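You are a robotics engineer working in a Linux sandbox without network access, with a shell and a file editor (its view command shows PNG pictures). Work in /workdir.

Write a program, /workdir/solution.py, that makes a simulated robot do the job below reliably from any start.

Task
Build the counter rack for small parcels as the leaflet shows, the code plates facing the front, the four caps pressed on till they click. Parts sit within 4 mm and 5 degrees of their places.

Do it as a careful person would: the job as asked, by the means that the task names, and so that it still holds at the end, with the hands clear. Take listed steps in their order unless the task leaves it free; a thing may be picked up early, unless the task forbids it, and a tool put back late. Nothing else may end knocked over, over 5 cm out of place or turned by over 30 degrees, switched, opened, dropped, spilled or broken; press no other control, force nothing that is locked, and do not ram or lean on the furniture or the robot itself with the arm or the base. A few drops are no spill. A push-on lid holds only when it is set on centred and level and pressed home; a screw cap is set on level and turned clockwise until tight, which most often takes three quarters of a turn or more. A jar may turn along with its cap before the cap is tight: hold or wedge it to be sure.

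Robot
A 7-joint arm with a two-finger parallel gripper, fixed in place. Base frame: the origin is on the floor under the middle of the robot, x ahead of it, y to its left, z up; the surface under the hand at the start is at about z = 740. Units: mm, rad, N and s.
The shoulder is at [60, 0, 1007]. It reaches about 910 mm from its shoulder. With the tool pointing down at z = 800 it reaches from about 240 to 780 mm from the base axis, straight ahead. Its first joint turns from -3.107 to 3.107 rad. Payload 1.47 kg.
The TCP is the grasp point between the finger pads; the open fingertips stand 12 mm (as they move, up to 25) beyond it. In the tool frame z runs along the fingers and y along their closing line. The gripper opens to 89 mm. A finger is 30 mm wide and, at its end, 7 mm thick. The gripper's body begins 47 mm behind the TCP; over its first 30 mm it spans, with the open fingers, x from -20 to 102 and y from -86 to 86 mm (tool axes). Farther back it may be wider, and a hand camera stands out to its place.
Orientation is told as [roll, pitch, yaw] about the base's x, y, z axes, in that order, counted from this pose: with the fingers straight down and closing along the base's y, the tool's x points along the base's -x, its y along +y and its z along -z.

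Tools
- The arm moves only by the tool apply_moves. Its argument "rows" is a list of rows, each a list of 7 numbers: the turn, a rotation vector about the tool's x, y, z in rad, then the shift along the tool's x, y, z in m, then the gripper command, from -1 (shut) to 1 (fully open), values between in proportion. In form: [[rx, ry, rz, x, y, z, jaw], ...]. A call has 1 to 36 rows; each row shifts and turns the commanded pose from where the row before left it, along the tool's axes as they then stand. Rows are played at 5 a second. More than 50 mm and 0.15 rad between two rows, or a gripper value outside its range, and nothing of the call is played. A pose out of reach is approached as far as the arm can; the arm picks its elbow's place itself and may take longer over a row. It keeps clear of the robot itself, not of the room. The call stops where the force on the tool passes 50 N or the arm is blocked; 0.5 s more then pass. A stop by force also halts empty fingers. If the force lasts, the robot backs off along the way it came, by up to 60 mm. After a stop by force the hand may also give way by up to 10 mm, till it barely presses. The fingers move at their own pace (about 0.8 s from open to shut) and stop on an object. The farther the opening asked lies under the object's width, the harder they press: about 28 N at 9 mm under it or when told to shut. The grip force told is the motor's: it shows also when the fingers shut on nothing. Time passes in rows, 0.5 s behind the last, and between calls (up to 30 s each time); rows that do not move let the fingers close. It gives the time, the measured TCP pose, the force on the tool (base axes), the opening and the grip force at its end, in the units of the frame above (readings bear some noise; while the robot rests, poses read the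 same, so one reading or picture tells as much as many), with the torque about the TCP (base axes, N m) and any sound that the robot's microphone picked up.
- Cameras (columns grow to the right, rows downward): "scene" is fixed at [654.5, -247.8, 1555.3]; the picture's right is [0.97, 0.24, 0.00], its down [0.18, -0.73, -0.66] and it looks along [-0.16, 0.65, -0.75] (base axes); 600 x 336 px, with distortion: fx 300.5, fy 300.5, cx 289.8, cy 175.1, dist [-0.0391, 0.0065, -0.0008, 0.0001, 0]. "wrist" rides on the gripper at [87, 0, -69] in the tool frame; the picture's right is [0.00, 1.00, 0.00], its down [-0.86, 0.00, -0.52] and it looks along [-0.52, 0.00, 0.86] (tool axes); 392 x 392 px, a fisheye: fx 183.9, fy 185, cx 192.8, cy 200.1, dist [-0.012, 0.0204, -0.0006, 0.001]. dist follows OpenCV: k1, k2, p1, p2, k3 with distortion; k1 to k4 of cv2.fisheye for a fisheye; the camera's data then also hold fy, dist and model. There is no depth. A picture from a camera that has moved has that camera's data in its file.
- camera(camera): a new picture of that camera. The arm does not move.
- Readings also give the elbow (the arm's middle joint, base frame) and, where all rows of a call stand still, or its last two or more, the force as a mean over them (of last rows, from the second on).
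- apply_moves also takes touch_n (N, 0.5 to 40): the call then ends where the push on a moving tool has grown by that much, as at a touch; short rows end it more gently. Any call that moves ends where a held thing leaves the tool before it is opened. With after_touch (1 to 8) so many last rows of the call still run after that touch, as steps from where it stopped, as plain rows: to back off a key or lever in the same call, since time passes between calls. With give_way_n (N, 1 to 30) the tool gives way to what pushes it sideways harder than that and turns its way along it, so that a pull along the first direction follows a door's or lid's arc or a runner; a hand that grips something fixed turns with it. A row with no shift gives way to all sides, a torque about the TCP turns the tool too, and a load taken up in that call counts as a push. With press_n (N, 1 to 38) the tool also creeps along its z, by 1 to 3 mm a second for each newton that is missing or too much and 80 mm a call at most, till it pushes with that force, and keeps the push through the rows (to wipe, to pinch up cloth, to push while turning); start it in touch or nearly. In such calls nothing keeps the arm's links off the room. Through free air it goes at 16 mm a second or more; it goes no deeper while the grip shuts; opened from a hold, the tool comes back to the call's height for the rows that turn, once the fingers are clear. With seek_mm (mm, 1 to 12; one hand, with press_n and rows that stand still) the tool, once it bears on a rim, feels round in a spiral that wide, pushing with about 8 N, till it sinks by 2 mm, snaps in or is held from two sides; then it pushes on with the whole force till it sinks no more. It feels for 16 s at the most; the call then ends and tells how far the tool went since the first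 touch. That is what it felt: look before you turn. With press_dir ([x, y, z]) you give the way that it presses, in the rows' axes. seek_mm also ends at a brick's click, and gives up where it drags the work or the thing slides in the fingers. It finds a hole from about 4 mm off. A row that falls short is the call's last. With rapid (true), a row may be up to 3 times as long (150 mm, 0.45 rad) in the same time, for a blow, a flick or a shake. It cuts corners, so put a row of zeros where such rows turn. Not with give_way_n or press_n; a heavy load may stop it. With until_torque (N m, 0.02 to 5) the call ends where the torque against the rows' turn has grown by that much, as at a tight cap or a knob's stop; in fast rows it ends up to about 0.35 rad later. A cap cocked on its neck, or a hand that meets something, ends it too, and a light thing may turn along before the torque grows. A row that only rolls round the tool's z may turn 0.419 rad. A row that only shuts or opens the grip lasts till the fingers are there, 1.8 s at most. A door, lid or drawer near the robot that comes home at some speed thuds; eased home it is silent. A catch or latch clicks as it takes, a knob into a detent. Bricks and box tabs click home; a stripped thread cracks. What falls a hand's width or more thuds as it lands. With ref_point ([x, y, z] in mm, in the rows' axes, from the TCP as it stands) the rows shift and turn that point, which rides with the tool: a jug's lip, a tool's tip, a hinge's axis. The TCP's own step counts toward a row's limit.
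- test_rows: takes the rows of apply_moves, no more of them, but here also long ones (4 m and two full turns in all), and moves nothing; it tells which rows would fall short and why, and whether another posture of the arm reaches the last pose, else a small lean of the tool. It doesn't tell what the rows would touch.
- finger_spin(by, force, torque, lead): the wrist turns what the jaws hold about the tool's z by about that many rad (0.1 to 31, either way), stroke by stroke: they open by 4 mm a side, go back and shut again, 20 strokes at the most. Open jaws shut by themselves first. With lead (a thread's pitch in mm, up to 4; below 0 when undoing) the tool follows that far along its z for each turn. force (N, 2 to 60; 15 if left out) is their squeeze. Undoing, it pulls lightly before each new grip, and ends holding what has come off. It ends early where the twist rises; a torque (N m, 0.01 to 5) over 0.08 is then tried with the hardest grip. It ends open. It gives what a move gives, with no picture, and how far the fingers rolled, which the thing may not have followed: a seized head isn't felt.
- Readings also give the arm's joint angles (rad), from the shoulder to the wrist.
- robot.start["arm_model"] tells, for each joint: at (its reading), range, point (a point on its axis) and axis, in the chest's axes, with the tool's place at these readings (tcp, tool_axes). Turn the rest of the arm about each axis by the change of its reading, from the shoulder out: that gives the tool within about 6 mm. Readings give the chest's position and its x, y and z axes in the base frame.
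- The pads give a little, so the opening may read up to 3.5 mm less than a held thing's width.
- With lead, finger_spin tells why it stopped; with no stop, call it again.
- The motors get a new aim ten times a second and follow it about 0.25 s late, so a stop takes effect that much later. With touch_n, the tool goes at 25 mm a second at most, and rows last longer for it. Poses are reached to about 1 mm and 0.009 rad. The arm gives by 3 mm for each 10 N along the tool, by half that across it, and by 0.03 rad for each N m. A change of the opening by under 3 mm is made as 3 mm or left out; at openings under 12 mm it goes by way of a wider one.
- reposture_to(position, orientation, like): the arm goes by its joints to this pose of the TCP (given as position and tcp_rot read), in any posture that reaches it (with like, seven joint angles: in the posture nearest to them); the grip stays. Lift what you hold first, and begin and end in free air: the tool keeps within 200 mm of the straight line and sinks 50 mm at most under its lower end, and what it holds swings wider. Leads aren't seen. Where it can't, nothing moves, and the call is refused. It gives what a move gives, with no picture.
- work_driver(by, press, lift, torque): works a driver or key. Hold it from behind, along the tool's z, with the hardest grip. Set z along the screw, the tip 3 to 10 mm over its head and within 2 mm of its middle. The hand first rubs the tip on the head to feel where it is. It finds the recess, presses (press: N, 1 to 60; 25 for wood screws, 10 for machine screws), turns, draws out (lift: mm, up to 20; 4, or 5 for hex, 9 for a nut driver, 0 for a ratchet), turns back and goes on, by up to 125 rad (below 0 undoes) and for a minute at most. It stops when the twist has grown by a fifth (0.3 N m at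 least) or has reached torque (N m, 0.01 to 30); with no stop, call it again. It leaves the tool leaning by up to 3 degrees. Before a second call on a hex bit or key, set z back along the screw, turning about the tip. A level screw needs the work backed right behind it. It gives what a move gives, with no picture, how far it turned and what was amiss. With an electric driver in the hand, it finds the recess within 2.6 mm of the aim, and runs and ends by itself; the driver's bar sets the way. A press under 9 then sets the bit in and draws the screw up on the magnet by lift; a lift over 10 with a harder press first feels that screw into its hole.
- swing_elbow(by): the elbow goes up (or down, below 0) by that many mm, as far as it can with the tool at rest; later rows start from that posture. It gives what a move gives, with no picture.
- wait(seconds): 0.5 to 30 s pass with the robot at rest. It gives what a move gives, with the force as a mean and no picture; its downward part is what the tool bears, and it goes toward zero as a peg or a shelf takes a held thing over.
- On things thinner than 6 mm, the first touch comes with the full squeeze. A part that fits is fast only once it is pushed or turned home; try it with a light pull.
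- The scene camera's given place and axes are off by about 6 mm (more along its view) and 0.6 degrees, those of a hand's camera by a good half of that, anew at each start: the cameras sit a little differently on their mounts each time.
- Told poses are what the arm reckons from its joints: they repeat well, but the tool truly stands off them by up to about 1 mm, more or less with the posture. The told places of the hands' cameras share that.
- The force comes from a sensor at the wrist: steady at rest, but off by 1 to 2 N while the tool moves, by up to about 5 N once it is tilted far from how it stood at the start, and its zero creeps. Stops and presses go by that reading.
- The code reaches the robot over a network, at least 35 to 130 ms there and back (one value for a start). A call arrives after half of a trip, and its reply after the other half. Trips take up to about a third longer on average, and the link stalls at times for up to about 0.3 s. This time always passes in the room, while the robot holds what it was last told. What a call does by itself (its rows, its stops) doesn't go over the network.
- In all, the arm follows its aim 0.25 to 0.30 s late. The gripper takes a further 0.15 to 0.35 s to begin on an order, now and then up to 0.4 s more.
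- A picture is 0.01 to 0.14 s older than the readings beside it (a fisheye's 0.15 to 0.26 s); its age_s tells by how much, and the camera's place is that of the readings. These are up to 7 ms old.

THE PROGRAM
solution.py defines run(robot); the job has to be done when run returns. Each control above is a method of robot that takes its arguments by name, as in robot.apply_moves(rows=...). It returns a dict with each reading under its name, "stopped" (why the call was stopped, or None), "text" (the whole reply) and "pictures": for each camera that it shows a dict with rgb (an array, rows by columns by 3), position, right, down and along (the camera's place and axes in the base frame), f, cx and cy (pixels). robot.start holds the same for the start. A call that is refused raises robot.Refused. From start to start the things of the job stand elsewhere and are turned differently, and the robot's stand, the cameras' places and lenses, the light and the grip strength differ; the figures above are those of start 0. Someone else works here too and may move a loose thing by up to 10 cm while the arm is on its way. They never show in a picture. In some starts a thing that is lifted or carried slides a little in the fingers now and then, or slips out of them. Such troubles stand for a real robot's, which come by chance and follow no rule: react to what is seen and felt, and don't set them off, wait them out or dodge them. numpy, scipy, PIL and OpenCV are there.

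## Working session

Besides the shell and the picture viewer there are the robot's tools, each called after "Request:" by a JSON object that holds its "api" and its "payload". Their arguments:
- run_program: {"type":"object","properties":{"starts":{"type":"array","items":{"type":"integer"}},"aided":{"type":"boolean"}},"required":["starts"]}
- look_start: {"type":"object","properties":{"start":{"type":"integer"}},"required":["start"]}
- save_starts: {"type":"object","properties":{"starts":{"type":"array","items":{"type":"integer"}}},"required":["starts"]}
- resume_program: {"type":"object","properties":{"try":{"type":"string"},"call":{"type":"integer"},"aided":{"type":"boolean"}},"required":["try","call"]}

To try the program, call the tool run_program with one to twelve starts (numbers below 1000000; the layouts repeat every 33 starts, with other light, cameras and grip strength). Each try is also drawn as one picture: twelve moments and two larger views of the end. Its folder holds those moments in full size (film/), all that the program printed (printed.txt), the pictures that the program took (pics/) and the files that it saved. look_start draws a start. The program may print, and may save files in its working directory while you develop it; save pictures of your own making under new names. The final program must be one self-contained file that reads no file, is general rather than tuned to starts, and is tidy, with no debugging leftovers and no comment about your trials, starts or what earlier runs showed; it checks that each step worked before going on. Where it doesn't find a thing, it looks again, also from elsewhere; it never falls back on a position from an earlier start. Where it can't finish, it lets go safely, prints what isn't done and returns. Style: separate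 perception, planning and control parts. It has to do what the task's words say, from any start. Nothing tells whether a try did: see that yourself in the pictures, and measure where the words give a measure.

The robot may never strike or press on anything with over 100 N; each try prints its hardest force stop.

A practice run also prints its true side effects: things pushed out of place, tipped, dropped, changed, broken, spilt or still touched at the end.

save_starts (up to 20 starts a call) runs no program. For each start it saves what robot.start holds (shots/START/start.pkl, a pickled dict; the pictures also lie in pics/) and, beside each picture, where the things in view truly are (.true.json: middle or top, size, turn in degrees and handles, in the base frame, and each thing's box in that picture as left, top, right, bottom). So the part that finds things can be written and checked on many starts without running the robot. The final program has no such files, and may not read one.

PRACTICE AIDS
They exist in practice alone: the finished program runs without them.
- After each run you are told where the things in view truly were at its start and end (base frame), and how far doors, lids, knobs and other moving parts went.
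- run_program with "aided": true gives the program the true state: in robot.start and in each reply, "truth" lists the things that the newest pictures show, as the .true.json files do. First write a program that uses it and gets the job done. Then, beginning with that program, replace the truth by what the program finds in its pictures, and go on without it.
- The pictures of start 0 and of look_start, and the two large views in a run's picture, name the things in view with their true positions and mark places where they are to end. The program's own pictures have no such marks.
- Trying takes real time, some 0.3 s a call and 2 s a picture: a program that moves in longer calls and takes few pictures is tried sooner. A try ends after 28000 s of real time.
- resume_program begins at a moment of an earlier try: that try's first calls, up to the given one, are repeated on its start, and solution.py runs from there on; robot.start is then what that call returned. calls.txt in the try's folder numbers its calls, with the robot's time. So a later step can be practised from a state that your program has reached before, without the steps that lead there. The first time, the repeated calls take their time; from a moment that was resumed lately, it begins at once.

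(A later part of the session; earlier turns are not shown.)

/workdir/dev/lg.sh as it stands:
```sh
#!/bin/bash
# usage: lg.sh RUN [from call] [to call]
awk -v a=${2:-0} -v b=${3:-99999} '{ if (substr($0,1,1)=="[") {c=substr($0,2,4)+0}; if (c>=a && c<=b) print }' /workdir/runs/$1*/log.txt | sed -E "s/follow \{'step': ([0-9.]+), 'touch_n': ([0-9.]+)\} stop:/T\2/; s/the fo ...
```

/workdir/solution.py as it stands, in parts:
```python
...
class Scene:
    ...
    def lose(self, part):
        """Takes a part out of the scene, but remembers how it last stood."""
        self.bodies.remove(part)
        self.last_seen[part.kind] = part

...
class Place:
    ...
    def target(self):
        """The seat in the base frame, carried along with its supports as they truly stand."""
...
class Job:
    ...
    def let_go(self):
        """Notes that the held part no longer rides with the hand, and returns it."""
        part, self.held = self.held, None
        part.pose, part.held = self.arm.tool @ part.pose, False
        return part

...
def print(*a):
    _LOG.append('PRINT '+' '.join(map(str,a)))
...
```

```bash
cd /workdir && ls runs | tail -5 && W=200 dev/lg.sh 028_start15 | tail -60; tail -30 runs/028_start15/log.txt | cut -c1-200
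```

```text
025_start15
025_start16
026_start15
027_start15
028_start15
[ 2 286] fit#0 cap 0.75 (-0.4 0.3 0 | 0 0 0.5);
[ 2 286] GRASP cap at [-11.5 0. 14.5] out [0. 0. 1.] w 23 tilt -40 slant 40 depth 12.5 open 45 -> table[514. -16. 752.] up[0. 1. 0.]
[ 4 290] T5 None left (-0.4 0.8 0.3 | 0.1 0 -0.1) F [ 1. -0.3 -0.3] w 45.2 
[ 6 294] T10 None left (-0.2 0.2 -0.2 | 0.1 0.1 0.1) F [ 0.8 -0.4 -0.2] w 23.2 
[ 7 294] fit#1 held cap slid -0.6 tell 0.78 (-0.5 0 -0.4 | 0 0 0)
[ 7 294] TOOK cap w 23.2 F [ 0.8 -0.4 -0.2] q [0. 0.6]
[ 9 299] fit#2 held cap slid -0.2 tell 0.92 (-0.3 0 -0.6 | 0 -0.1 0)
[ 11 302] T4 None left (-0.2 -0.1 0 | -0.1 0.1 0.2) F [-1.5 0.6 0.9] w 23.2 
[ 12 302] fit#3 held cap slid -0.1 tell 0.92 (-0.3 0 -0.5 | 0 -0.1 0)
[ 13 303] T4 None left (-0.3 0.2 0.3 | 0.1 0.2 0.2) F [-1.7 0.6 0.8] w 23.2 
[ 14 304] T3 row 3:he force on the tool left (5.7 -0.1 -4.7 | -0.1 0.2 0.2) F [-2. 0.7 2. ] w 23.2 
[ 14 304] LOWER cap True height 0.4 q [0.3 2.6] 
[ 17 308] fit#4 cap 0.76 (0.1 0.3 0 | 0 0 -0.3);
[ 19 312] fit#5 cap 0.81 (-0.2 1.7 0 | 0 0 0.1);
[ 19 312] GRASP cap at [-11.5 0. 0. ] out [-0. -0. -1.] w 23 tilt 50 slant 40 depth 12.5 open 45 -> table[610. -90. 754.] up[ 0. 0. -1.]
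[ 21 316] T5 None left (-0.2 -0.2 0.1 | -0.1 -0.1 -0.1) F [ 1. 0. -0.3] w 44.4 
[ 23 320] T10 None left (-0.3 -0.2 0.5 | 0 0 0) F [ 1.2 0. -0.3] w 23.2 
[ 24 320] fit#6 held cap slid -0.8 tell 0.73 (-0.6 0 -0.5 | 0 0 0)
[ 24 320] TOOK cap w 23.2 F [ 1.2 0. -0.3] q [0.3 0.6]
[ 26 325] fit#7 held cap SLID 9.4 tell 0.60 (-6.5 -0.3 6.8 | 0 0.2 0)
[ 28 328] T4 None left (0.8 0.5 0.3 | 0.1 -0.1 0.3) F [-1.7 0.7 0.9] w 23.2 
[ 29 328] fit#8 held cap slid 0.1 tell 0.59 (0 -0.3 0.1 | 0 0 0)
[ 30 329] T4 None left (0.7 0.3 0.1 | 0.1 0 0.3) F [-1.6 0.7 1.2] w 23.2 
[ 31 331] T3 None left (0.5 -0.3 0.5 | 0.1 0 0.3) F [-1.5 0.7 1. ] w 23.2 
[ 31 331] LOWER cap True height -6.9 q [0.1 2.5] 
[ 34 334] fit#9 cap 0.50 (-1.1 -0.3 0 | 0 0 -0.2);
[ 44 348] hunt#0 cap r 220 0.72 [609. -88. 752.] up[-0.8 -0.5 -0.4]; 0.70 [610. -90. 753.] up[0.6 0.8 0.1]; 0.68 [609. -88. 752.] up[-0.2 -1. -0.1]
[ 45 366] ELBOW 0.675
[ 53 384] hunt#1 cap r 38 1.00 [609. -89. 748.] up[ 0. -0. -1.]; 0.99 [609. -89. 748.] up[-0. -0. -1.]; 0.98 [609. -89. 748.] up[ 0. -0. -1.]
[ 53 384] flips cap [-2.17] -> [4.19] FLIPPED
[ 53 384] EXAMINED 1.00 [609. -89. 747.] up[ 0. -0. -1.]
[ 53 384] mount (0.9 -2.9 1.8 | 0.1 0.2 -0.4) offset [-0.2 1.3 -0.2]
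[ 53 384] SURVEY base 496,337,761 -54/0; leaflet 582,573,872 -53/0; tray 657,123,748 -45/0; stand 342,537,754 135/0; green c 436,293,773 -54/0; purple 640,33,763 -45/0; shelf p 178,456,764 45/0; front
 try: _run(rec)
 job.build()
 try:_exp(s)
 topple(s.scene.of(PURPLE_PLATE)[0],0.6)
 place=[p for p in s.layout.table_places(Body(PANEL,part.pose),s.scene.bodies) if lean_of(p.seat)<0.1][0]
IndexError: list index out of range

[ 29   328]   fit#8 held cap slid 0.1 tell 0.59 (0.0 -0.3 0.1 | 0.0 0.0 -0.0)
[ 30   329]   follow {'step': 5, 'touch_n': 4} stop: None left (0.7 0.3 0.1 | 0.1 -0.0 0.3) F [-1.6  0.7  1.2] w 23.2 
[ 31   331]   follow {'step': 4, 'touch_n': 3} stop: None left (0.5 -0.3 0.5 | 0.1 -0.0 0.3) F [-1.5  0.7  1. ] w 23.2 
[ 31   331] LOWER cap True height -6.9 q [0.1 2.5] 
[ 34   334]   fit#9 cap 0.50 (-1.1 -0.3 0.0 | -0.0 0.0 -0.2);
[ 44   348]   hunt#0 cap r 220 0.72 [609. -88. 752.] up[-0.8 -0.5 -0.4]; 0.70 [610. -90. 753.] up[0.6 0.8 0.1]; 0.68 [609. -88. 752.] up[-0.2 -1.  -0.1]
[ 45   366] ELBOW 0.675
[ 53   384]   hunt#1 cap r 38 1.00 [609. -89. 748.] up[ 0. -0. -1.]; 0.99 [609. -89. 748.] up[-0. -0. -1.]; 0.98 [609. -89. 748.] up[ 0. -0. -1.]
[ 53   384]   flips cap [-2.17] -> [4.19] FLIPPED
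[ 53   384]   EXAMINED 1.00 [609. -89. 747.] up[ 0. -0. -1.]
[ 53   384] mount (0.9 -2.9 1.8 | 0.1 0.2 -0.4) offset [-0.2  1.3 -0.2]
[ 53   384] SURVEY base 496,337,761 -54/0; leaflet 582,573,872 -53/0; tray 657,123,748 -45/0; stand 342,537,754 135/0; green c 436,293,773 -54/0; purple  640,33,763 -45/0; shelf p 178,456,764 45/0; fr
Traceback (most recent call last):
  File "solution.py", line 2385, in run
    try: _run(rec)
         ~~~~^^^^^
  File "solution.py", line 2268, in run
    job.build()
    ~~~~~~~~~^^
  File "solution.py", line 2421, in _b
    try:_exp(s)
        ~~~~^^^
  File "solution.py", line 2418, in _exp
    topple(s.scene.of(PURPLE_PLATE)[0],0.6)
    ~~~~~~^^^^^^^^^^^^^^^^^^^^^^^^^^^^^^^^^
  File "solution.py", line 2399, in topple
    place=[p for p in s.layout.table_places(Body(PANEL,part.pose),s.scene.bodies) if lean_of(p.seat)<0.1][0]
          ~~~~~~~~~~~~~~~~~~~~~~~~~~~~~~~~~~~~~~~~~~~~~~~~~~~~~~~~~~~~~~~~~~~~~~~~~~~~~~~~~~~~~~~~~~~~~~~^^^
IndexError: list index out of range
```

```bash
cd /workdir && wc -l src/* && cat dev/x2.py && cat dev/drop.py && cat dev/mk.sh && cat dev/res.py
```

```text
   193 src/10_geometry.py
   237 src/20_parts.py
   185 src/30_camera.py
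   148 src/35_fit.py
   116 src/40_search.py
   160 src/42_hunt.py
   184 src/45_scene.py
    59 src/50_kinematics.py
    60 src/55_steps.py
   247 src/60_planner.py
   110 src/65_layout.py
    99 src/70_arm.py
   471 src/80_job.py
  2269 total

def _exp(s):
    a=s.arm
    def topple(part,ang,h=40):
        place=[p for p in s.layout.table_places(Body(PANEL,part.pose),s.scene.bodies) if lean_of(p.seat)<0.1][0]
        goal=Place(part.kind,None,flat_pose(*place.seat[:3,3],yaw_of(part.pose)))
        s.take(part,goal)
        at=goal.target@s.grasp.symmetry@inverse(part.pose)
        s.travel(shifted(at,Z*40))
        s.move([shifted(at,Z*6)@pose(Z*h)@pose(rotation=turn(X*ang))@pose(-Z*h)])
        a.set_jaw(88);s.let_go();s.move([shifted(a.aim,Z*80)])
        s.scene.lose(part);s.survey()
    plan=s.plan
    for cap,vec in zip(s.scene.of(CAP),(X*np.pi,)):
        p=[p for p in s.layout.table_places(cap,s.scene.bodies) if lean_of(p.seat)<0.1][0]
        R=p.seat[:3,:3]@turn(vec);goal=Place(CAP,None,pose(np.r_[p.seat[:2,3],740+(11.5 if vec[0]<2 else 7.25)],R)@pose(-CAP.shape.middle))
        for _ in range(4):
            s.grasp=None
            s.plan=lambda part,g:s.planner.grasp(part,CAP.grips+CAP.handles,g,s.scene.bodies,s.layout.rests(part))[1]
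            s.take(cap,goal);s.deliver()
            if s.grasp.place is goal:break
        s.scene.lose(cap);s.survey()
    s.plan=plan
    topple(s.scene.of(PURPLE_PLATE)[0],0.6)
    topple([b for b in s.scene.of(POST) if b.carrier is not s.base][-1],0.5,150)
def _b(s):
    try:_exp(s)
    except Trouble as e:_p('END',e)
Job.build=_b

# ---- forced drops (practice only) ----
_DROP=globals().get('_DROP',dict(p=0.35,kinds=None,seed=0))
_D=dict(armed=False,seen=set())
_travel=Job.travel
def _trav(s,goal,room=None):
    n=len(s.open_steps)
    if s.held and s.grasp.place in s.steps and n not in _D['seen']:
        _D['seen'].add(n)
        rng=_D.setdefault('rng',np.random.default_rng(int(abs(s.base.pose[0,3])/7)+_DROP['seed']))
        if rng.random()<_DROP['p'] and (not _DROP['kinds'] or any(k in s.held.kind.name for k in _DROP['kinds'])):_D['armed']=True
    try:return _travel(s,goal,room)
    finally:_D['armed']=False
Job.travel=_trav
_ga=_Rec.__getattr__
def _ga2(s,name):
    f=_ga(s,name)
    if name!='apply_moves' or not _D['armed']:return f
    def call(rows,**kw):
        _D['armed']=False;j=_G['job'];k=int(_D['rng'].integers(0,max(1,len(rows)-3)))
        rows=[list(r) for r in rows[:k+3]]
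        for r in rows[k:]:r[6]=float(np.clip(2*(j.grasp.grip.width+10)/89-1,-1,1))
        f(rows=rows,**kw);r=dict(f(rows=[[0]*6+[rows[-1][6]]]*2+[[0]*6+[-1]]*5))
        r['stopped']='the held thing left the tool';_p('FORCED DROP',j.held.kind.name,np.array(r['position']))
        return r
    return call
_Rec.__getattr__=_ga2
#!/bin/bash
# usage: mk.sh [extra dev files]
cd /workdir; cat src/*.py "$@" > solution.py
# usage: res.py RUN CALL [extra files] -> solution.py that resumes from the saved state
import sys,glob,pickle,base64,zlib,subprocess
d=glob.glob(f'/workdir/runs/{sys.argv[1]}*')[0];S=pickle.load(open(d+'/states.pkl','rb'))
if len(sys.argv)<3: print({k:sum(i is not None for i,_ in v['steps']) for k,v in S.items()});sys.exit()
open('/workdir/dev/_res.py','w').write(f"\nimport base64 as _b,zlib as _z\n_G['resume']=_pickle.loads(_z.decompress(_b.b64decode({base64.b64encode(zlib.compress(pickle.dumps(S[int(sys.argv[2])])))!r})))\n")
subprocess.run(['/workdir/dev/mk.sh','dev/dbg.py','dev/_res.py']+sys.argv[3:])
```

```bash
cd /workdir && cat src/80_job.py
```

```text
# ======================================================================================
# Control: the job
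# ======================================================================================


class Trouble(Exception):
    """A step did not go as planned."""


class Job:
    """Builds the rack, step by step."""

    TURNS_PER_STEP = 16
    FOUND_MERIT = 0.7

    def __init__(self, robot):
        self.arm = Arm(robot)
        self.planner = Planner(Kinematics(robot.start))
        self.scene = Scene()
        self.layout = Layout(self.planner, self.scene)
        self.steps, self.strays = [], []
        self.held = self.grasp = None
        self.plates_read = self.parts_found = self.surveyed = False
        self.overviews = self.failed_puts = 0

    @property
    def base(self):
        return self.scene.of(BASE)[0]

    @property
    def open_steps(self):
        return [step for step in self.steps if not step.part]

    # ---- moving -------------------------------------------------------------------------

    def hand_points(self, sag=0.0):
        """Points all over the hand and what it holds, also as that would hang after a slide."""
        points = hand_shape(round(max(self.arm.opening, self.arm.jaw))).skin
        if not self.held:
            return points
        held = apply(self.held.pose, self.held.shape.skin)
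        return np.r_[points, held, held - sag * self.arm.aim[2, :3]]

    def let_go(self):
        """Notes that the held part no longer rides with the hand, and returns it."""
        part, self.held = self.held, None
        part.pose, part.held = self.arm.tool @ part.pose, False
        return part

    def feel(self, tools, **options):
        """Moves, and makes sure that the part is still in the hand; returns why the arm stopped, or None."""
        stopped = self.arm.follow(tools, **options)
        if self.held and (self.arm.opening < self.grasp.grip.width / 2 or "left the tool" in (stopped or "")):
            self.scene.lose(self.let_go())
            self.arm.set_jaw(self.grasp.opening)
            self.arm.follow([shifted(self.arm.aim, Z * 50)], step=12)
            raise Trouble(f"the {lost.kind.name} slipped out of the fingers")
        return stopped

    def move(self, tools, **options):
        stopped = self.feel(tools, **options)
        if stopped:
            raise Trouble(f"the arm was stopped: {stopped}")

    def way_to(self, goal, room):
        """The poses that lead to the goal, or to that much room over it; if it can be, high enough for a part to slide."""
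        for sag in (min(self.grasp.depth, 25), 0) if self.held else (0,):
            points = self.hand_points(sag)
            end = Relief(self.scene.bodies, room).lifted(goal, points, room) if room else goal
            legs = self.planner.route(self.arm.aim, end, self.scene.bodies, points)
            if legs is not None:
                return [tool for leg in legs for tool in leg + leg[-1:]]
        raise Trouble("there is no free way for the arm")

    def straighten(self):
        """Brings the elbow back up if it has swung aside, and the arm into its usual posture, in free air."""
        arm, planner = self.arm, self.planner
        if arm.elbow_aside and not arm.turned_over:
            arm.raise_elbow()
        if arm.turned_over:
            high = planner.tools([planner.state(arm.aim)[0], 460, 1090, np.pi, 0, 0])[0]
            for _ in range(8):
                if not self.feel(self.way_to(high, 80)) or gap(arm.tool, high)[0] < 50:
                    return arm.take_posture(planner.kinematics.solve([arm.aim])[0][0])

    def travel(self, goal, room=None):
        """Goes to the goal; once more if the arm turns over on the way."""
        for _ in range(2):
            self.straighten()
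            stopped = self.feel(self.way_to(goal, room))
            if not self.arm.turned_over or stopped not in (None, OUT_OF_REACH):
                break
        if stopped:
            raise Trouble(f"the arm was stopped: {stopped}")

    def look_from(self, tool, room=None):
        self.travel(tool, room)
        return self.arm.look()

    def look_round(self, point, height):
        """Pictures of a point from four sides, with the hand at least that high."""
        bearing, radius = self.planner.state(pose(point, FINGERS_DOWN))[:2]
        views = []
        for yaw in (-2.3, -0.8, 0.8, 2.3):
            with contextlib.suppress(Trouble):
                tool = self.planner.tools([bearing, np.clip(radius, 320, 620), height, np.pi + yaw, 0, 0])[0]
                views.append(self.look_from(tool, 22))
        if len(views) < 2:
            raise Trouble("the arm cannot look round there")
        return views

    def back_off(self):
        """Takes the hand, or what it holds, straight out of whatever it is near."""
        arm = self.arm
        if not self.held and self.grasp and arm.jaw == 0:
            arm.set_jaw(self.grasp.opening)
        way = Z if self.held else -arm.aim[:3, 2]
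        lift = np.clip(8 - Relief(self.scene.bodies, 4).clearance(arm.aim, self.hand_points()), 0, 110 if self.held else 50)
        self.feel([shifted(arm.aim, way * lift)], step=10)

    # ---- finding ------------------------------------------------------------------------

    def overview(self):
        """Pictures straight down from an arc over the table; each overview takes another arc than the last."""
        radius, height, lead = ((500, 1150, 0), (560, 1120, 10), (440, 1170, -10))[self.overviews % 3]
        self.overviews += 1
        bearings = np.radians(np.array([-28, 2, 32, 60, 88]) + lead)
        if self.planner.kinematics.bearing(self.arm.aim) > bearings[2]:
            bearings = bearings[::-1]
        tools = self.planner.tools([[bearing, radius, height, np.pi / 2, 0.54, 0] for bearing in bearings])
        return [self.look_from(tool @ pose(-CAMERA_MOUNT[:3, 3])) for tool in tools]

    def survey(self):
        """Finds everything on the table afresh."""
        scene = self.scene
        if not self.held:
            self.arm.jaw = MAX_OPENING
        top = TopMap(self.overview(), scene.table)
        for kind in scene.find_holders(top):
            if not scene.of(kind):
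                raise Trouble(f"the {kind.name} was not found")
        scene.table = top.table
        if not self.steps:
            top = TopMap(top.views + self.calibrate(top.views), scene.table)
            scene.find_holders(top)
            self.steps = leaflet_steps(self.base)
        if not self.plates_read:
            self.read_plates()
        if self.parts_found:
            scene.confirm_loose(top)
        else:
            scene.find_parts(top)
        self.parts_found = True
        for kind in scene.missing() if not self.held else ():
            self.hunt(kind, top.views)

    def calibrate(self, overview):
        """Looks at the base from all round to learn the camera's mount and which side is the front."""
        base, around = self.base, self.scene.without(self.base)
        views = self.look_round(base.middle, 860)
        calibrate(views + nearest_views(overview, base), around, base)
        sides = [Body(BASE, base.pose @ side) for side in (np.eye(4), HALF_TURN)]
        base.pose = max(sides, key=lambda side: fit(views, around, [Freedom([side], STANDING)])[0]).pose
        calibrate(views + nearest_views(overview, base), around, base)
        if min(fit([view], around, [Freedom([Body(BASE, base.pose)], SETTLED)])[0] for view in views) < GOOD_SHARE:
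            self.arm.mount[:] = 0
            raise Trouble("the base is not where it was seen")
        return views

    def read_plates(self):
        """Looks at the faces of the code plates in the tray."""
        tray = self.scene.of(TRAY)[0]
        tools = [tray.pose @ flat_pose(0, TRAY_POCKETS[0][1], 130, yaw) @ pose(rotation=FINGERS_DOWN)
                 for yaw in (QUARTER, -QUARTER)]
        view = self.look_from(tools[self.planner.strain(tools).argmin()])
        if not (self.scene.track([view], tray) and self.scene.read_plates(view, tray)):
            raise Trouble("the code plates were not made out")
        self.plates_read = True

    def hunt(self, kind, overview):
        """Looks for a part that may lie anywhere and anyhow: from afar first, then from over where it was last."""
        scene, views = self.scene, overview
        last = scene.last_seen.get(kind, self.base)
        places = self.layout.holder_places(Body(kind, np.eye(4))) + [step for step in self.open_steps[:1] if step.kind is kind]
        likely, tried = [place.target for place in places], []
        for radius in (220, 2000):
            for merit, guess in Hunt(views, kind, scene.bodies, scene.table).parts(last.middle, radius, likely)[:6]:
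                if merit > 0.3 and all(np.linalg.norm(guess.middle - spot) > 40 for spot in tried):
                    tried.append(guess.middle)
                    if self.examine(guess, last, overview, likely):
                        return
            views = overview + self.look_round(last.middle, 1010)

    def examine(self, guess, last, overview, likely):
        """Looks at a guessed part from all round; adds it to the scene and returns True if it is there."""
        scene = self.scene
        scene.bodies.append(guess)
        try:
            views = self.look_round(guess.middle, guess.middle[2] + 95)
        finally:
            scene.bodies.remove(guess)
        hunt = Hunt(views + nearest_views(overview, guess), guess.kind, scene.bodies, scene.table)
        found = hunt.parts(guess.middle, guess.shape.size / 2 + 20, likely + [guess.pose])
        merit, part = hunt.right_way_round(found[0][1], last) if found else (0, None)
        if merit > self.FOUND_MERIT:
            scene.bodies.append(part)
            self.strays.append(part)
        return merit > self.FOUND_MERIT

    # ---- taking a part ------------------------------------------------------------------

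    def plan(self, part, goal):
        """The grasp for the next move of a part to its goal: straight there if that can be done."""
        kind, bodies = part.kind, self.scene.bodies
        grasp = self.planner.grasp(part, kind.grips, goal, bodies)[1]
        if grasp is None:
            rests = self.layout.rests(part) if goal in self.steps else ()
            grasp = self.planner.grasp(part, kind.grips + kind.handles, goal, bodies, rests)[1]
        if grasp is None:
            raise Trouble(f"the {kind.name} cannot be gripped where it is")
        return grasp

    def approach(self, part, goal):
        """Brings the open hand over the part and looks at it from there."""
        for _ in range(3):
            self.grasp, before = self.plan(part, goal), part.pose
            self.arm.jaw = self.grasp.opening
            view = self.look_from(self.grasp.withdrawn(part.pose, Planner.HOVER))
            if not self.scene.track([view], part):
                self.doubt(part, "is not where it was seen")
            if part.kind in KIT:
                weigh_flips([view], self.scene.bodies, part)
            distance, angle = gap(before, part.pose)
            if distance < 5 and angle < 0.06:
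                return
        self.doubt(part, "does not keep still")

    def doubt(self, part, what):
        """Gives up what was known of a part, so that it is looked for anew."""
        if part.kind in KIT:
            self.scene.lose(part)
        raise Trouble(f"the {part.kind.name} {what}")

    def grip(self, part, goal):
        """Shuts the fingers on the part; round a thin one they first feel for what it lies on."""
        self.approach(part, goal)
        arm, grasp, width = self.arm, self.grasp, self.grasp.grip.width
        tool = part.pose @ grasp.tool
        self.move([grasp.withdrawn(part.pose, 8)], step=20)
        free = not arm.follow([tool], step=5, touch_n=5) or gap(arm.tool, tool)[0] < 3.5
        if free and grasp.depth < 4:
            growth = fingertip_reach(width) - fingertip_reach(grasp.opening)
            arm.follow([tool @ pose(Z * (growth + 4))], step=1, touch_n=3)
            arm.follow([arm.aim @ pose(-Z * growth)], step=2)
        if free:
            arm.set_jaw(0)
        if not (free and max(width - 4, width / 2) < arm.opening < width + 2.5):
            self.planner.failures.append(tool)
            arm.set_jaw(grasp.opening)
            arm.follow([grasp.withdrawn(part.pose, 25)], step=10)
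            self.doubt(part, "did not come between the fingers")

    def take(self, part, goal):
        """Grips and lifts the part, and sets it back if it is caught or slides to the fingertips."""
        arm = self.arm
        self.grip(part, goal)
        lift = self.planner.rise(part.shape, part.pose, Relief(self.scene.without(part), 8)) + 4
        start = arm.aim
        part.pose = self.grasp.hold = self.grasp.between_pads(inverse(arm.tool) @ part.pose)
        part.held, part.carrier, self.held, self.failed_puts = True, None, part, 0
        self.strays.append(part)
        caught = self.feel([shifted(start, Z * lift)], step=12, touch_n=10)
        slid = refine_held(arm.look(), self.scene.bodies, part, self.grasp)
        if caught or slid > 3 and bite_of(part, self.grasp, -arm.tool[2, :3]) < 6:
            self.planner.failures += [start] * bool(caught)
            self.feel([start], step=5, touch_n=4)
            self.release(self.grasp.opening)
            self.doubt(part, "was caught" if caught else "slid in the fingers")

    def release(self, opening):
        """Opens the fingers and draws them back."""
        arm, grasp = self.arm, self.grasp
        if self.held:
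            self.let_go()
        arm.set_jaw(opening)
        self.move([arm.aim @ pose(-Z * (grasp.depth + 25) / np.cos(grasp.tilt))], step=15)

    # ---- putting a part in a place ------------------------------------------------------

    def align(self, place, views):
        """Fits the holder and the held part in the pictures; returns the tool pose that seats the part."""
        part, bodies = self.held, self.scene.bodies
        if place.holder and not self.scene.track(views, place.holder, STANDING):
            raise Trouble(f"the {place.holder.kind.name} is not where it was seen")
        if place.supports:
            fit(views, bodies, [Freedom([support.part], SEATED) for support in place.supports])
        refine_held(views[-1], bodies, part, self.grasp)
        return place.target @ self.grasp.symmetry @ inverse(part.pose)

    def put(self, place):
        """Brings the held part over a place by sight and lowers it by feel."""
        arm, part = self.arm, self.held
        seat = place.target @ self.grasp.symmetry
        goal, rise = seat @ inverse(part.pose), self.planner.rise(part.shape, seat, Relief(self.scene.bodies, 8))
        aside = goal[:3, 1] * -np.sign(goal[:2, 1] @ goal[:2, 3]) * 30
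        views = [self.look_from(shifted(goal, Z * rise + aside), 12)]
        goal = self.align(place, views)
        self.move([shifted(goal, Z * max(rise, arm.aim[2, 3] - goal[2, 3]))], step=15)
        for offset in ((0, 0), (0, 0), (0, 1.2), (0, -1.2), (1.5, 0), (-1.5, 0)):
            self.feel([shifted(goal, Z * (place.entry + 6))], step=5, touch_n=4)
            goal = self.align(place, views + [arm.look()]) @ pose((*offset, 0))
            self.feel([shifted(goal, Z * (place.entry + 4))], step=5, touch_n=4)
            if self.lower(place, goal) or not place.holder:
                return
            self.move([shifted(arm.aim, Z * max(4, goal[2, 3] + place.entry + 6 - arm.aim[2, 3]))], step=10)
        if place in self.steps:
            raise Trouble(f"the {part.kind.name} does not go into its place")
        self.lower(place, goal)

    def lower(self, place, goal):
        """Lowers the held part by feel; returns whether it went in, allowing for a slide in the fingers."""
        arm = self.arm
        arm.heard = ""
        for force, pace in ((3, 4), (12, 2)):
            self.feel([shifted(goal, -Z * 7)], step=pace, touch_n=force)
            height = arm.tool[2, 3] - goal[2, 3]
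            if height < 2 or height > place.entry - 1.5:
                break
        inside = height < np.clip(place.entry - 3, 3.5, max(3.5, self.grasp.depth))
        if inside and place.kind is CAP and place.holder and "snap" not in arm.heard:
            self.feel([shifted(goal, -Z * 25)], step=2, touch_n=22)
        return inside

    def check(self, place, part):
        """Looks whether the part that was let go sits in its place."""
        part.pose, view = place.target @ self.grasp.symmetry, self.arm.look()
        if place in self.steps:
            rack = Freedom([self.base] + self.scene.load(self.base), SETTLED)
            seen = fit([view], self.scene.bodies, [Freedom([part], SEATED), rack])[0] > 0.3 and place.holds(part)
        else:
            part.carrier = place.holder if lean_of(part.pose) < 0.1 else None
            seen = self.scene.track([view], part)
        if not seen:
            self.doubt(part, "does not sit where it was put")
        if part.leads[1:].min() < 0.5:
            weigh_flips(self.look_round(part.middle, part.middle[2] + 95), self.scene.bodies, part)

    def deliver(self):
        """Leaves the held part in the place that its grasp leads to."""
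        part, place = self.held, self.grasp.place
        self.failed_puts += 1
        self.put(place)
        self.release(self.grasp.release)
        self.check(place, part)

    def park(self):
        """Leaves the held part wherever it can rest, to be looked at anew."""
        part, rests = self.held, self.layout.rests(Body(self.held.kind, self.arm.tool @ self.held.pose))
        self.planner.redirect(self.grasp, rests, self.scene.bodies)
        self.deliver()
        self.doubt(part, "was put by")

    def press(self, step, cap):
        """Presses a cap that sits on its post with the shut fingertips, till it clicks or proves to be home."""
        arm = self.arm
        self.grasp = grasp = self.planner.grasp(cap, CAP_TOP, step, self.scene.bodies)[1]
        if grasp is None:
            raise Trouble("the cap cannot be reached")
        arm.jaw, arm.heard, home = 0, "", step.target @ step.nearest_symmetry(cap)
        self.travel(grasp.withdrawn(home, 20))
        self.feel([shifted(home @ grasp.tool, Z * 12), shifted(home @ grasp.tool, -Z * 15)], step=2, touch_n=24)
        height = (arm.tool - home @ grasp.tool)[2, 3]
        self.move([shifted(arm.aim, Z * 30)], step=10)
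        if "snap" not in arm.heard and abs(height) > 2:
            self.doubt(cap, "does not click home")

    # ---- making room --------------------------------------------------------------------

    def set_aside(self, part, seat, later):
        """Moves a part to a free place, if there is one, from which it can be taken to its seat when its turn comes."""
        place = self.layout.free_place(part, seat, later)
        if place:
            self.take(part, place)
            self.deliver()

    def make_room(self):
        """Draws the base into easy reach, and sets aside what would be out of reach when its turn comes."""
        base = self.base
        at, blocking = self.layout.base_place(base)
        goal = Place(BASE, None, at)
        if at is not base.pose and self.planner.grasp(base, BASE.grips, goal, self.scene.bodies)[1]:
            for part in blocking:
                self.set_aside(part, *self.layout.turns(self.steps, base, at)[part])
            self.grip(base, goal)
            self.move([self.arm.aim, shifted(self.arm.aim, np.r_[(at - base.pose)[:2, 3], 0])], step=4)
            self.scene.move(base, at)
            self.release(self.grasp.release)
            if not self.scene.track([self.arm.look()], base):
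                raise Trouble("the base is not where it was drawn")
        for part in self.layout.turns(self.steps, base, base.pose):
            seat, later = self.layout.turns(self.steps, base, base.pose)[part]
            if part.kind is not self.open_steps[0].kind and self.layout.awkward(part, seat, later):
                self.set_aside(part, seat, later)

    # ---- the whole job ------------------------------------------------------------------

    def choose(self, step):
        """The part for a step: one that has been handled or has strayed, or else the easiest to take."""
        spare = [part for part in self.scene.of(step.kind) if part.carrier is not self.base]
        if not spare or step.kind in self.scene.missing() and step.kind in self.scene.last_seen:
            raise Trouble(f"a {step.kind.name} was not found")
        strays = [part for part in spare if part in self.strays]
        return strays[-1] if strays else min(
            spare, key=lambda part: np.linalg.norm(part.middle - self.base.middle) / 500
            + self.planner.grasp(part, part.kind.grips, step, self.scene.bodies)[0])

    def advance(self, step):
        """Makes one move towards a step; the step is done when its part sits in its place."""
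        part = self.held or self.choose(step)
        self.arm.heard = ""
        if self.held and self.failed_puts > 1:
            self.park()
        elif self.held or not step.holds(part):
            if not self.held:
                self.take(part, step)
            self.deliver()
        if part.kind is step.kind and step.holds(part):
            if part.kind is CAP and "snap" not in self.arm.heard:
                self.press(step, part)
            step.part, step.symmetry, part.carrier = part, step.nearest_symmetry(part), self.base

    def build(self):
        """Works through the steps; after any trouble it backs off, looks at everything again and goes on."""
        turns = collections.Counter()
        while (self.open_steps or not self.steps) and turns[len(self.open_steps)] < self.TURNS_PER_STEP:
            turns[len(self.open_steps)] += 1
            try:
                if not self.surveyed:
                    self.back_off()
                    self.survey()
                    if not self.held:
                        self.make_room()
                    self.surveyed = True
                self.advance(self.open_steps[0])
            except (Trouble, self.arm.robot.Refused) as trouble:
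                print(f"Looking again: {trouble}.")
                self.surveyed = False

    def finish(self):
        """Leaves the hand empty and clear of the rack, and tells how far the job got."""
        for action in (self.back_off, lambda: self.held and self.park(), self.set_down, self.back_off,
                       lambda: self.travel(self.planner.tools([0.7, 380, 1080, np.pi, 0, 0])[0])):
            with contextlib.suppress(Trouble, self.arm.robot.Refused):
                action()
        if self.steps and not self.open_steps:
            print("The rack is built.")
        else:
            print("Not fitted: " + (", ".join(step.kind.name for step in self.open_steps) or "any part") + ".")

    def set_down(self):
        """Lowers what the hand still holds onto whatever is under it, and lets go."""
        if self.held:
            self.feel([shifted(self.arm.aim, Z * (TABLE_Z - self.arm.aim[2, 3]))], step=5, touch_n=4)
            self.release(self.grasp.opening)


def run(robot):
    job = Job(robot)
    job.build()
    job.finish()
```

```bash
cd /workdir && cat src/55_steps.py src/65_layout.py src/70_arm.py
```

```text
# ======================================================================================
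# Planning: the leaflet's steps
# ======================================================================================


class Place:
    """Where a part can sit: a seat in a holder's frame, or on the bare table if there is no holder.

    `entry` is how far above its seat the part first meets what guides it; `supports` are places whose parts carry it.
    """

    def __init__(self, kind, holder, seat, entry=0.0, supports=()):
        self.kind, self.holder, self.seat, self.entry, self.supports = kind, holder, seat, entry, supports
        self.part, self.symmetry = None, np.eye(4)

    @property
    def target(self):
        """The seat in the base frame, carried along with its supports as they truly stand."""
        seat = self.holder.pose @ self.seat if self.holder else self.seat
        if not self.supports:
            return seat
        ought, stand = [], []
        for support in self.supports:
            low, high = support.kind.shape.low, support.kind.shape.high
            anchors = [(x, y, high[2]) for x in (low[0], high[0]) for y in (low[1], high[1])]
            ought += list(apply(self.holder.pose @ support.seat, anchors))
            stand += list(apply(support.part.pose @ inverse(support.symmetry), anchors))
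        ought, stand = np.array(ought), np.array(stand)
        a, b = ((points - points.mean(0)) @ [1, 1j, 0] for points in (ought, stand))
        return flat_pose(*stand.mean(0), np.angle(np.vdot(a, b))) @ shifted(seat, -ought.mean(0))


    def nearest_symmetry(self, part):
        return min(self.kind.symmetries, key=lambda symmetry: gap(self.target @ symmetry, part.pose)[1])

    def holds(self, part):
        """Whether the part sits here."""
        distance, angle = gap(self.target @ self.nearest_symmetry(part), part.pose)
        return distance < 4.5 and angle < 0.07


def leaflet_steps(base):
    """The places of the rack's parts in the order of the leaflet."""
    def step(kind, position, entry, supports=(), yaw=0.0):
        return Place(kind, base, flat_pose(*position, yaw), entry, supports)

    beam_z = DECK + COLLAR_TOP
    shelf_z, top_z = beam_z + LEDGE_TOP, DECK + POST_LENGTH
    lower = [step(GREEN_PLATE, (0, BASE_POCKET_Y, DECK), 10)]
    lower += [step(DIVIDER, (x, 0, DECK), SLOT_TOP - DECK) for x in LOWER_SLOTS]
    posts = {(i, j): step(POST, (i * POST_X, j * POST_Y, DECK), SOCKET_TOP - DECK) for i, j in CORNERS}
    front_posts, rear_posts = ([posts[i, j] for i in (-1, 1)] for j in (-1, 1))
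    front = step(FRONT_BEAM, (0, -POST_Y, beam_z), top_z - beam_z, front_posts)
    rear = step(REAR_BEAM, (0, POST_Y, beam_z), top_z - beam_z, rear_posts, np.pi)
    panel = step(PANEL, (0, 0, shelf_z), BEAM_HEIGHT - LEDGE_TOP, [front, rear])
    upper = [step(PURPLE_PLATE, (0, BEAM_POCKET_Y - POST_Y, beam_z + POCKET_FLOOR), POCKET_TOP - POCKET_FLOOR, [front])]
    upper += [step(DIVIDER, (x, 0, shelf_z + PANEL_DECK), PANEL_HEIGHT - PANEL_DECK, [panel]) for x in UPPER_SLOTS]
    back = step(WIRE_BACK, (0, POST_Y, beam_z + BEAM_HEIGHT), top_z - beam_z - BEAM_HEIGHT, rear_posts)
    caps = [step(CAP, (i * POST_X, j * POST_Y, top_z - CAP_DEPTH), CAP_DEPTH, [posts[i, j]]) for i, j in CORNERS]
    return [*lower, *posts.values(), rear, front, panel, *upper, back, *caps]

# ======================================================================================
# Planning: room on the table
# ======================================================================================


class Layout:
    """Decides whether the base and the loose parts can stay where they are, and where else they can go."""

    FARTHEST_POST, NEAREST_POST = 706.0, 280.0

    def __init__(self, planner, scene):
        self.planner, self.scene = planner, scene

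    def radii(self, points):
        return np.linalg.norm(points[..., :2] - self.planner.kinematics.shoulder[:2], axis=-1)

    def room(self, bodies):
        """A function that tells how far points are from the bodies and from the table's edge."""
        step = int(TopMap.CELL / Relief.CELL)
        free = (Relief(bodies, 0).top[::step, ::step] <= TABLE_Z) & (self.scene.table > 0)
        distance = cv2.distanceTransform(free.astype(np.uint8), cv2.DIST_L2, 5) * TopMap.CELL
        return functools.partial(map_at, distance)

    def base_place(self, base):
        """The nearest pose for the base with all its posts in easy reach, and the parts that lie in its way."""
        posts = np.array([(i * POST_X, j * POST_Y, 0) for i, j in CORNERS])

        def in_reach(at, margin):
            radii = self.radii(apply(at, posts))
            return radii.max() < self.FARTHEST_POST - margin and radii.min() > self.NEAREST_POST + margin

        if in_reach(base.pose, 0):
            return base.pose, []
        loose, foot = self.scene.loose(), base.shape.skin[base.shape.skin[:, 2] == 0]
        room = self.room(self.scene.without(base, *self.scene.load(base), *loose))
        spare = min(10, room(apply(base.pose, foot)).min())
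        options = []
        for shift in itertools.product(range(-140, 141, 7), range(-140, 141, 7), [0]):
            at = shifted(base.pose, shift)
            if in_reach(at, 10) and room(apply(at, foot)).min() >= spare:
                local = [apply(inverse(at), apply(part.pose, part.shape.skin))[:, :2] for part in loose]
                blocking = [part for part, points in zip(loose, local)
                            if (np.abs(points) < base.shape.high[:2] + 8).all(1).any()]
                options.append((np.linalg.norm(shift) + 60 * len(blocking), at, blocking))
        return min(options, key=lambda option: option[0])[1:] if options else (base.pose, [])

    def turns(self, steps, base, at):
        """For each loose part, its seat and the bodies that will stand about when its turn comes."""
        bodies, turns = self.scene.without(base) + [Body(BASE, at)], {}
        spare = [body for body in bodies if body.carrier is not base]
        for step in steps:
            part = next((body for body in spare if body.kind is step.kind), None)
            if step.part is None and part is not None:
                if part.carrier is None:
                    turns[part] = Place(step.kind, None, at @ step.seat), bodies
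                spare.remove(part)
                bodies = [body for body in bodies if body is not part] + [Body(step.kind, at @ step.seat)]
        return turns

    def awkward(self, part, seat, later):
        return self.planner.grasp(part, part.kind.grips, seat, later)[1] is None

    def table_places(self, part, bodies, count=14):
        """Roomy places on the table in easy reach, for each way in which the part can lie."""
        room = self.room([body for body in bodies if body is not part])
        spots = np.stack(np.meshgrid(*(np.arange(low, low + size, 20) for low, size in zip(MAP_CORNER, MAP_SIZE)), [0]), -1)
        spots = spots.reshape(-1, 3)
        spots = spots[(room(spots) > 25) & (self.radii(spots) > 300) & (self.radii(spots) < 700)]
        remote = np.linalg.norm((spots - part.middle)[:, :2], axis=1) / 20 + np.abs(self.radii(spots) - 480) / 10
        places = []
        for lie in part.kind.lies:
            options, chosen = [], []
            for rotation in turn(np.outer(np.arange(12) * np.pi / 6, Z)) @ lie:
                points = (part.shape.skin - part.shape.middle) @ rotation.T
                spare = room(spots[:, None] + points[::3]).min(1)
                options += [(cost, pose(spot + Z * (TABLE_Z - points[:, 2].min()), rotation))
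                            for cost, spot in zip((remote - np.minimum(spare, 60))[spare > 14], spots[spare > 14])]
            for _, at in sorted(options, key=lambda option: option[0]):
                if len(chosen) < count and all(np.dot(gap(at, other), (1 / 70, 1.5)) > 1 for other in chosen):
                    chosen.append(at)
            places += [Place(part.kind, None, at @ pose(-part.shape.middle)) for at in chosen]
        return places

    def holder_places(self, part):
        """The free slots, pockets and sockets that take the part; a divider can also stand on either end."""
        tray, stand, depth = self.scene.of(TRAY)[0], self.scene.of(STAND)[0], TRAY_TOP - TRAY_DECK
        places = []
        if part.kind is DIVIDER:
            stances = [np.eye(4)] + [pose((0, 23 * side, 50), turn(X * QUARTER * side)) for side in (-1, 1)]
            places = [Place(DIVIDER, tray, seat @ stance, depth) for _, seat in CONTENTS[TRAY] for stance in stances]
        elif part.kind is POST:
            places = [Place(POST, stand, seat, STAND_TOP - STAND_DECK) for _, seat in CONTENTS[STAND]]
        elif part.kind in (GREEN_PLATE, PURPLE_PLATE):
            places = [Place(part.kind, tray, flat_pose(x, y, TRAY_DECK, yaw), depth)
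                      for x, y in TRAY_POCKETS for yaw in (0, np.pi)]
        relief = Relief([body for body in self.scene.without(part) if body.kind in KIT], 4)
        return [place for place in places if relief.clearance(place.target, part.shape.skin) > 0]

    def rests(self, part):
        return self.holder_places(part) + self.table_places(part, self.scene.bodies)

    def free_place(self, part, seat, later):
        """A place on the table that the part can be taken to now, and to its seat from later; None: there is none."""
        others = [body for body in later if body is not part]
        for place in self.table_places(part, others + self.scene.bodies, 20):
            if (lean_of(place.seat) < 0.1 and not self.awkward(Body(part.kind, place.seat), seat, others)
                    and self.planner.grasp(part, part.kind.grips + part.kind.handles, place, self.scene.bodies)[1]):
                return place
        return None

# ======================================================================================
# Control: the arm and the hand
# ======================================================================================

OUT_OF_REACH = "out of reach"


class Arm:
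    """Moves the tool through poses and takes pictures, all in the frame of the wrist camera."""

    def __init__(self, robot):
        self.robot = robot
        self.reading = robot.start
        self.mount = np.zeros(6)
        self.offsets = []
        self.heard = ""
        self.jaw = self.opening
        self.view_of(robot.start["pictures"]["wrist"])
        self.aim = self.tool

    @property
    def offset(self):
        """From the arm's own reckoning to the one that goes with its pictures."""
        return np.median(self.offsets[-9:], axis=0)

    @property
    def tool(self):
        rotation = Rotation.from_euler("xyz", self.reading["tcp_rot"]).as_matrix() @ FINGERS_DOWN
        return pose(self.reading["position"] + self.offset, rotation)

    @property
    def opening(self):
        return self.reading["grip_width"]

    @property
    def elbow_aside(self):
        return abs(self.reading["joint angles"][2]) > 1.0

    @property
    def turned_over(self):
        """Whether the shoulder or the wrist is in its mirror posture, which is near their ends and reckons worse."""
        return abs(self.reading["joint angles"][2]) > 1.4 or abs(self.reading["joint angles"][4]) > 2.3

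    @property
    def force(self):
        return np.array(self.reading.get("mean force", self.reading["force"]))

    def view_of(self, picture):
        view = View(picture, self.opening, self.mount)
        self.offsets.append(view.tool[:3, 3] - self.reading["position"])
        return view

    def look(self):
        before = self.offset
        view = self.view_of(self.robot.camera(camera="wrist")["pictures"]["wrist"])
        self.aim = shifted(self.aim, self.offset - before)
        return view

    def note(self, reply):
        self.reading = reply
        self.heard += " " + str(reply.get("heard", ""))
        return reply["stopped"]

    def raise_elbow(self):
        self.note(self.robot.swing_elbow(by=200))
        self.aim = self.tool

    def take_posture(self, joints):
        """Goes over to other joint angles that give the same tool pose."""
        self.note(self.robot.reposture_to(position=self.reading["position"], orientation=self.reading["tcp_rot"],
                                          like=joints.tolist()))
        self.aim = self.tool

    def follow(self, tools, step=45.0, rest=1, **options):
        """Goes through the poses, at most `step` mm a row; returns why it stopped, or None."""
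        path = [self.aim]
        for tool in tools:
            start = path[-1]
            distance, angle = gap(start, tool)
            count = int(np.ceil(max(distance / step, angle / 0.14, 1e-6)))
            path += [between(start, tool, (k + 1) / count) for k in range(count)]
        path += [path[-1]] * rest
        for first in range(0, len(path) - 1, 36):
            leg = path[first:first + 37]
            twists = [twist_between(a, b) for a, b in zip(leg, leg[1:])]
            jaw = float(np.clip(2 * self.jaw / MAX_OPENING - 1, -1, 1))
            rows = [[*twist[3:].tolist(), *(twist[:3] / 1000).tolist(), jaw] for twist in twists]
            stopped = self.note(self.robot.apply_moves(rows=rows, **options))
            if stopped or OUT_OF_REACH in self.reading["text"]:
                self.aim = self.tool
                return stopped or OUT_OF_REACH
            self.aim = between(leg[-1], self.tool, 0.4 if np.linalg.norm(self.force) < 2 else 0)
        return None

    def set_jaw(self, opening):
        self.jaw = opening
        self.follow([], rest=5)
```

```bash
cd /workdir && python - <<'E'
import sys
sys.path.insert(0,'/workdir/dev'); from ed import sub
sub('80','''            self.scene.lose(self.let_go())
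            self.arm.set_jaw''','''            lost = self.let_go()
            self.scene.lose(lost)
            self.arm.set_jaw''')
E
dev/mk.sh; python -m pyflakes solution.py 2>&1 | head; python -m pylint --version 2>&1 | head -1
cat > dev/lint.py <<'E'
import ast,builtins,sys,symtable,re,collections
src=open('/workdir/solution.py').read()
top=symtable.symtable(src,'s','exec');G={s.get_name() for s in top.get_symbols() if s.is_assigned() or s.is_imported() or s.is_namespace()}
def walk(t):
    for s in t.get_symbols():
        if s.is_global() and s.is_referenced() and s.get_name() not in G and not hasattr(builtins,s.get_name()):print('UNDEFINED',t.get_name(),s.get_name())
    for c in t.get_children():walk(c)
walk(top)
tree=ast.parse(src);words=collections.Counter(re.findall(r'\w+',src))
for n in ast.walk(tree):
    if isinstance(n,(ast.FunctionDef,ast.ClassDef)) and words[n.name]<2 and n.name!='run' and not n.name.startswith('__'):print('UNUSED',n.name)
for g in G:
    if words[g]<2:print('UNUSED G',g)
st={n.attr for n in ast.walk(tree) if isinstance(n,ast.Attribute) and isinstance(n.ctx,ast.Store)};ld={n.attr for n in ast.walk(tree) if isinstance(n,ast.Attribute) and isinstance(n.ctx,ast.Load)}
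print('attrs never read',st-ld)
defs={n.name for n in ast.walk(tree) if isinstance(n,ast.FunctionDef)}|st|G|{t.id for c in ast.walk(tree) if isinstance(c,ast.ClassDef) for a in c.body if isinstance(a,ast.Assign) for x in a.targets for t in ast.walk(x) if isinstance(t,ast.Name)}|{a.target.id for c in ast.walk(tree) if isinstance(c,ast.ClassDef) for a in c.body if isinstance(a,ast.AnnAssign)}
import numpy,cv2,scipy.ndimage,scipy.spatial.transform as T,itertools,functools,contextlib
known=set().union(*map(dir,(numpy,numpy.ndarray,numpy.linalg,cv2,cv2.fisheye,scipy.ndimage,T.Rotation,itertools,functools,contextlib,collections,list,dict,set,str,numpy.add)))
print('unknown attrs',ld-defs-known)
for f in ast.walk(tree):
    if isinstance(f,ast.FunctionDef):
        names=collections.Counter(n.id for n in ast.walk(f) if isinstance(n,ast.Name) and isinstance(n.ctx,ast.Load))
        for n in ast.walk(f):
            if isinstance(n,ast.Name) and isinstance(n.ctx,ast.Store) and not names[n.id] and n.id!='_':print('unused local',f.name,n.id)
        for a in f.args.args:
            if not names[a.arg] and a.arg!='self':print('unused arg',f.name,a.arg)
print('long',[i+1 for i,l in enumerate(src.splitlines()) if len(l)>130])
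E
python dev/lint.py
```

```text
python3.13: No module named pyflakes
python3.13: No module named pylint
UNUSED G run
attrs never read set()
unknown attrs {'swing_elbow', 'default_rng', 'start', 'Refused', 'choice', 'permutation', 'uniform', 'apply_moves', 'reposture_to'}
unused local candidates score
unused local candidates score
long [944]
```

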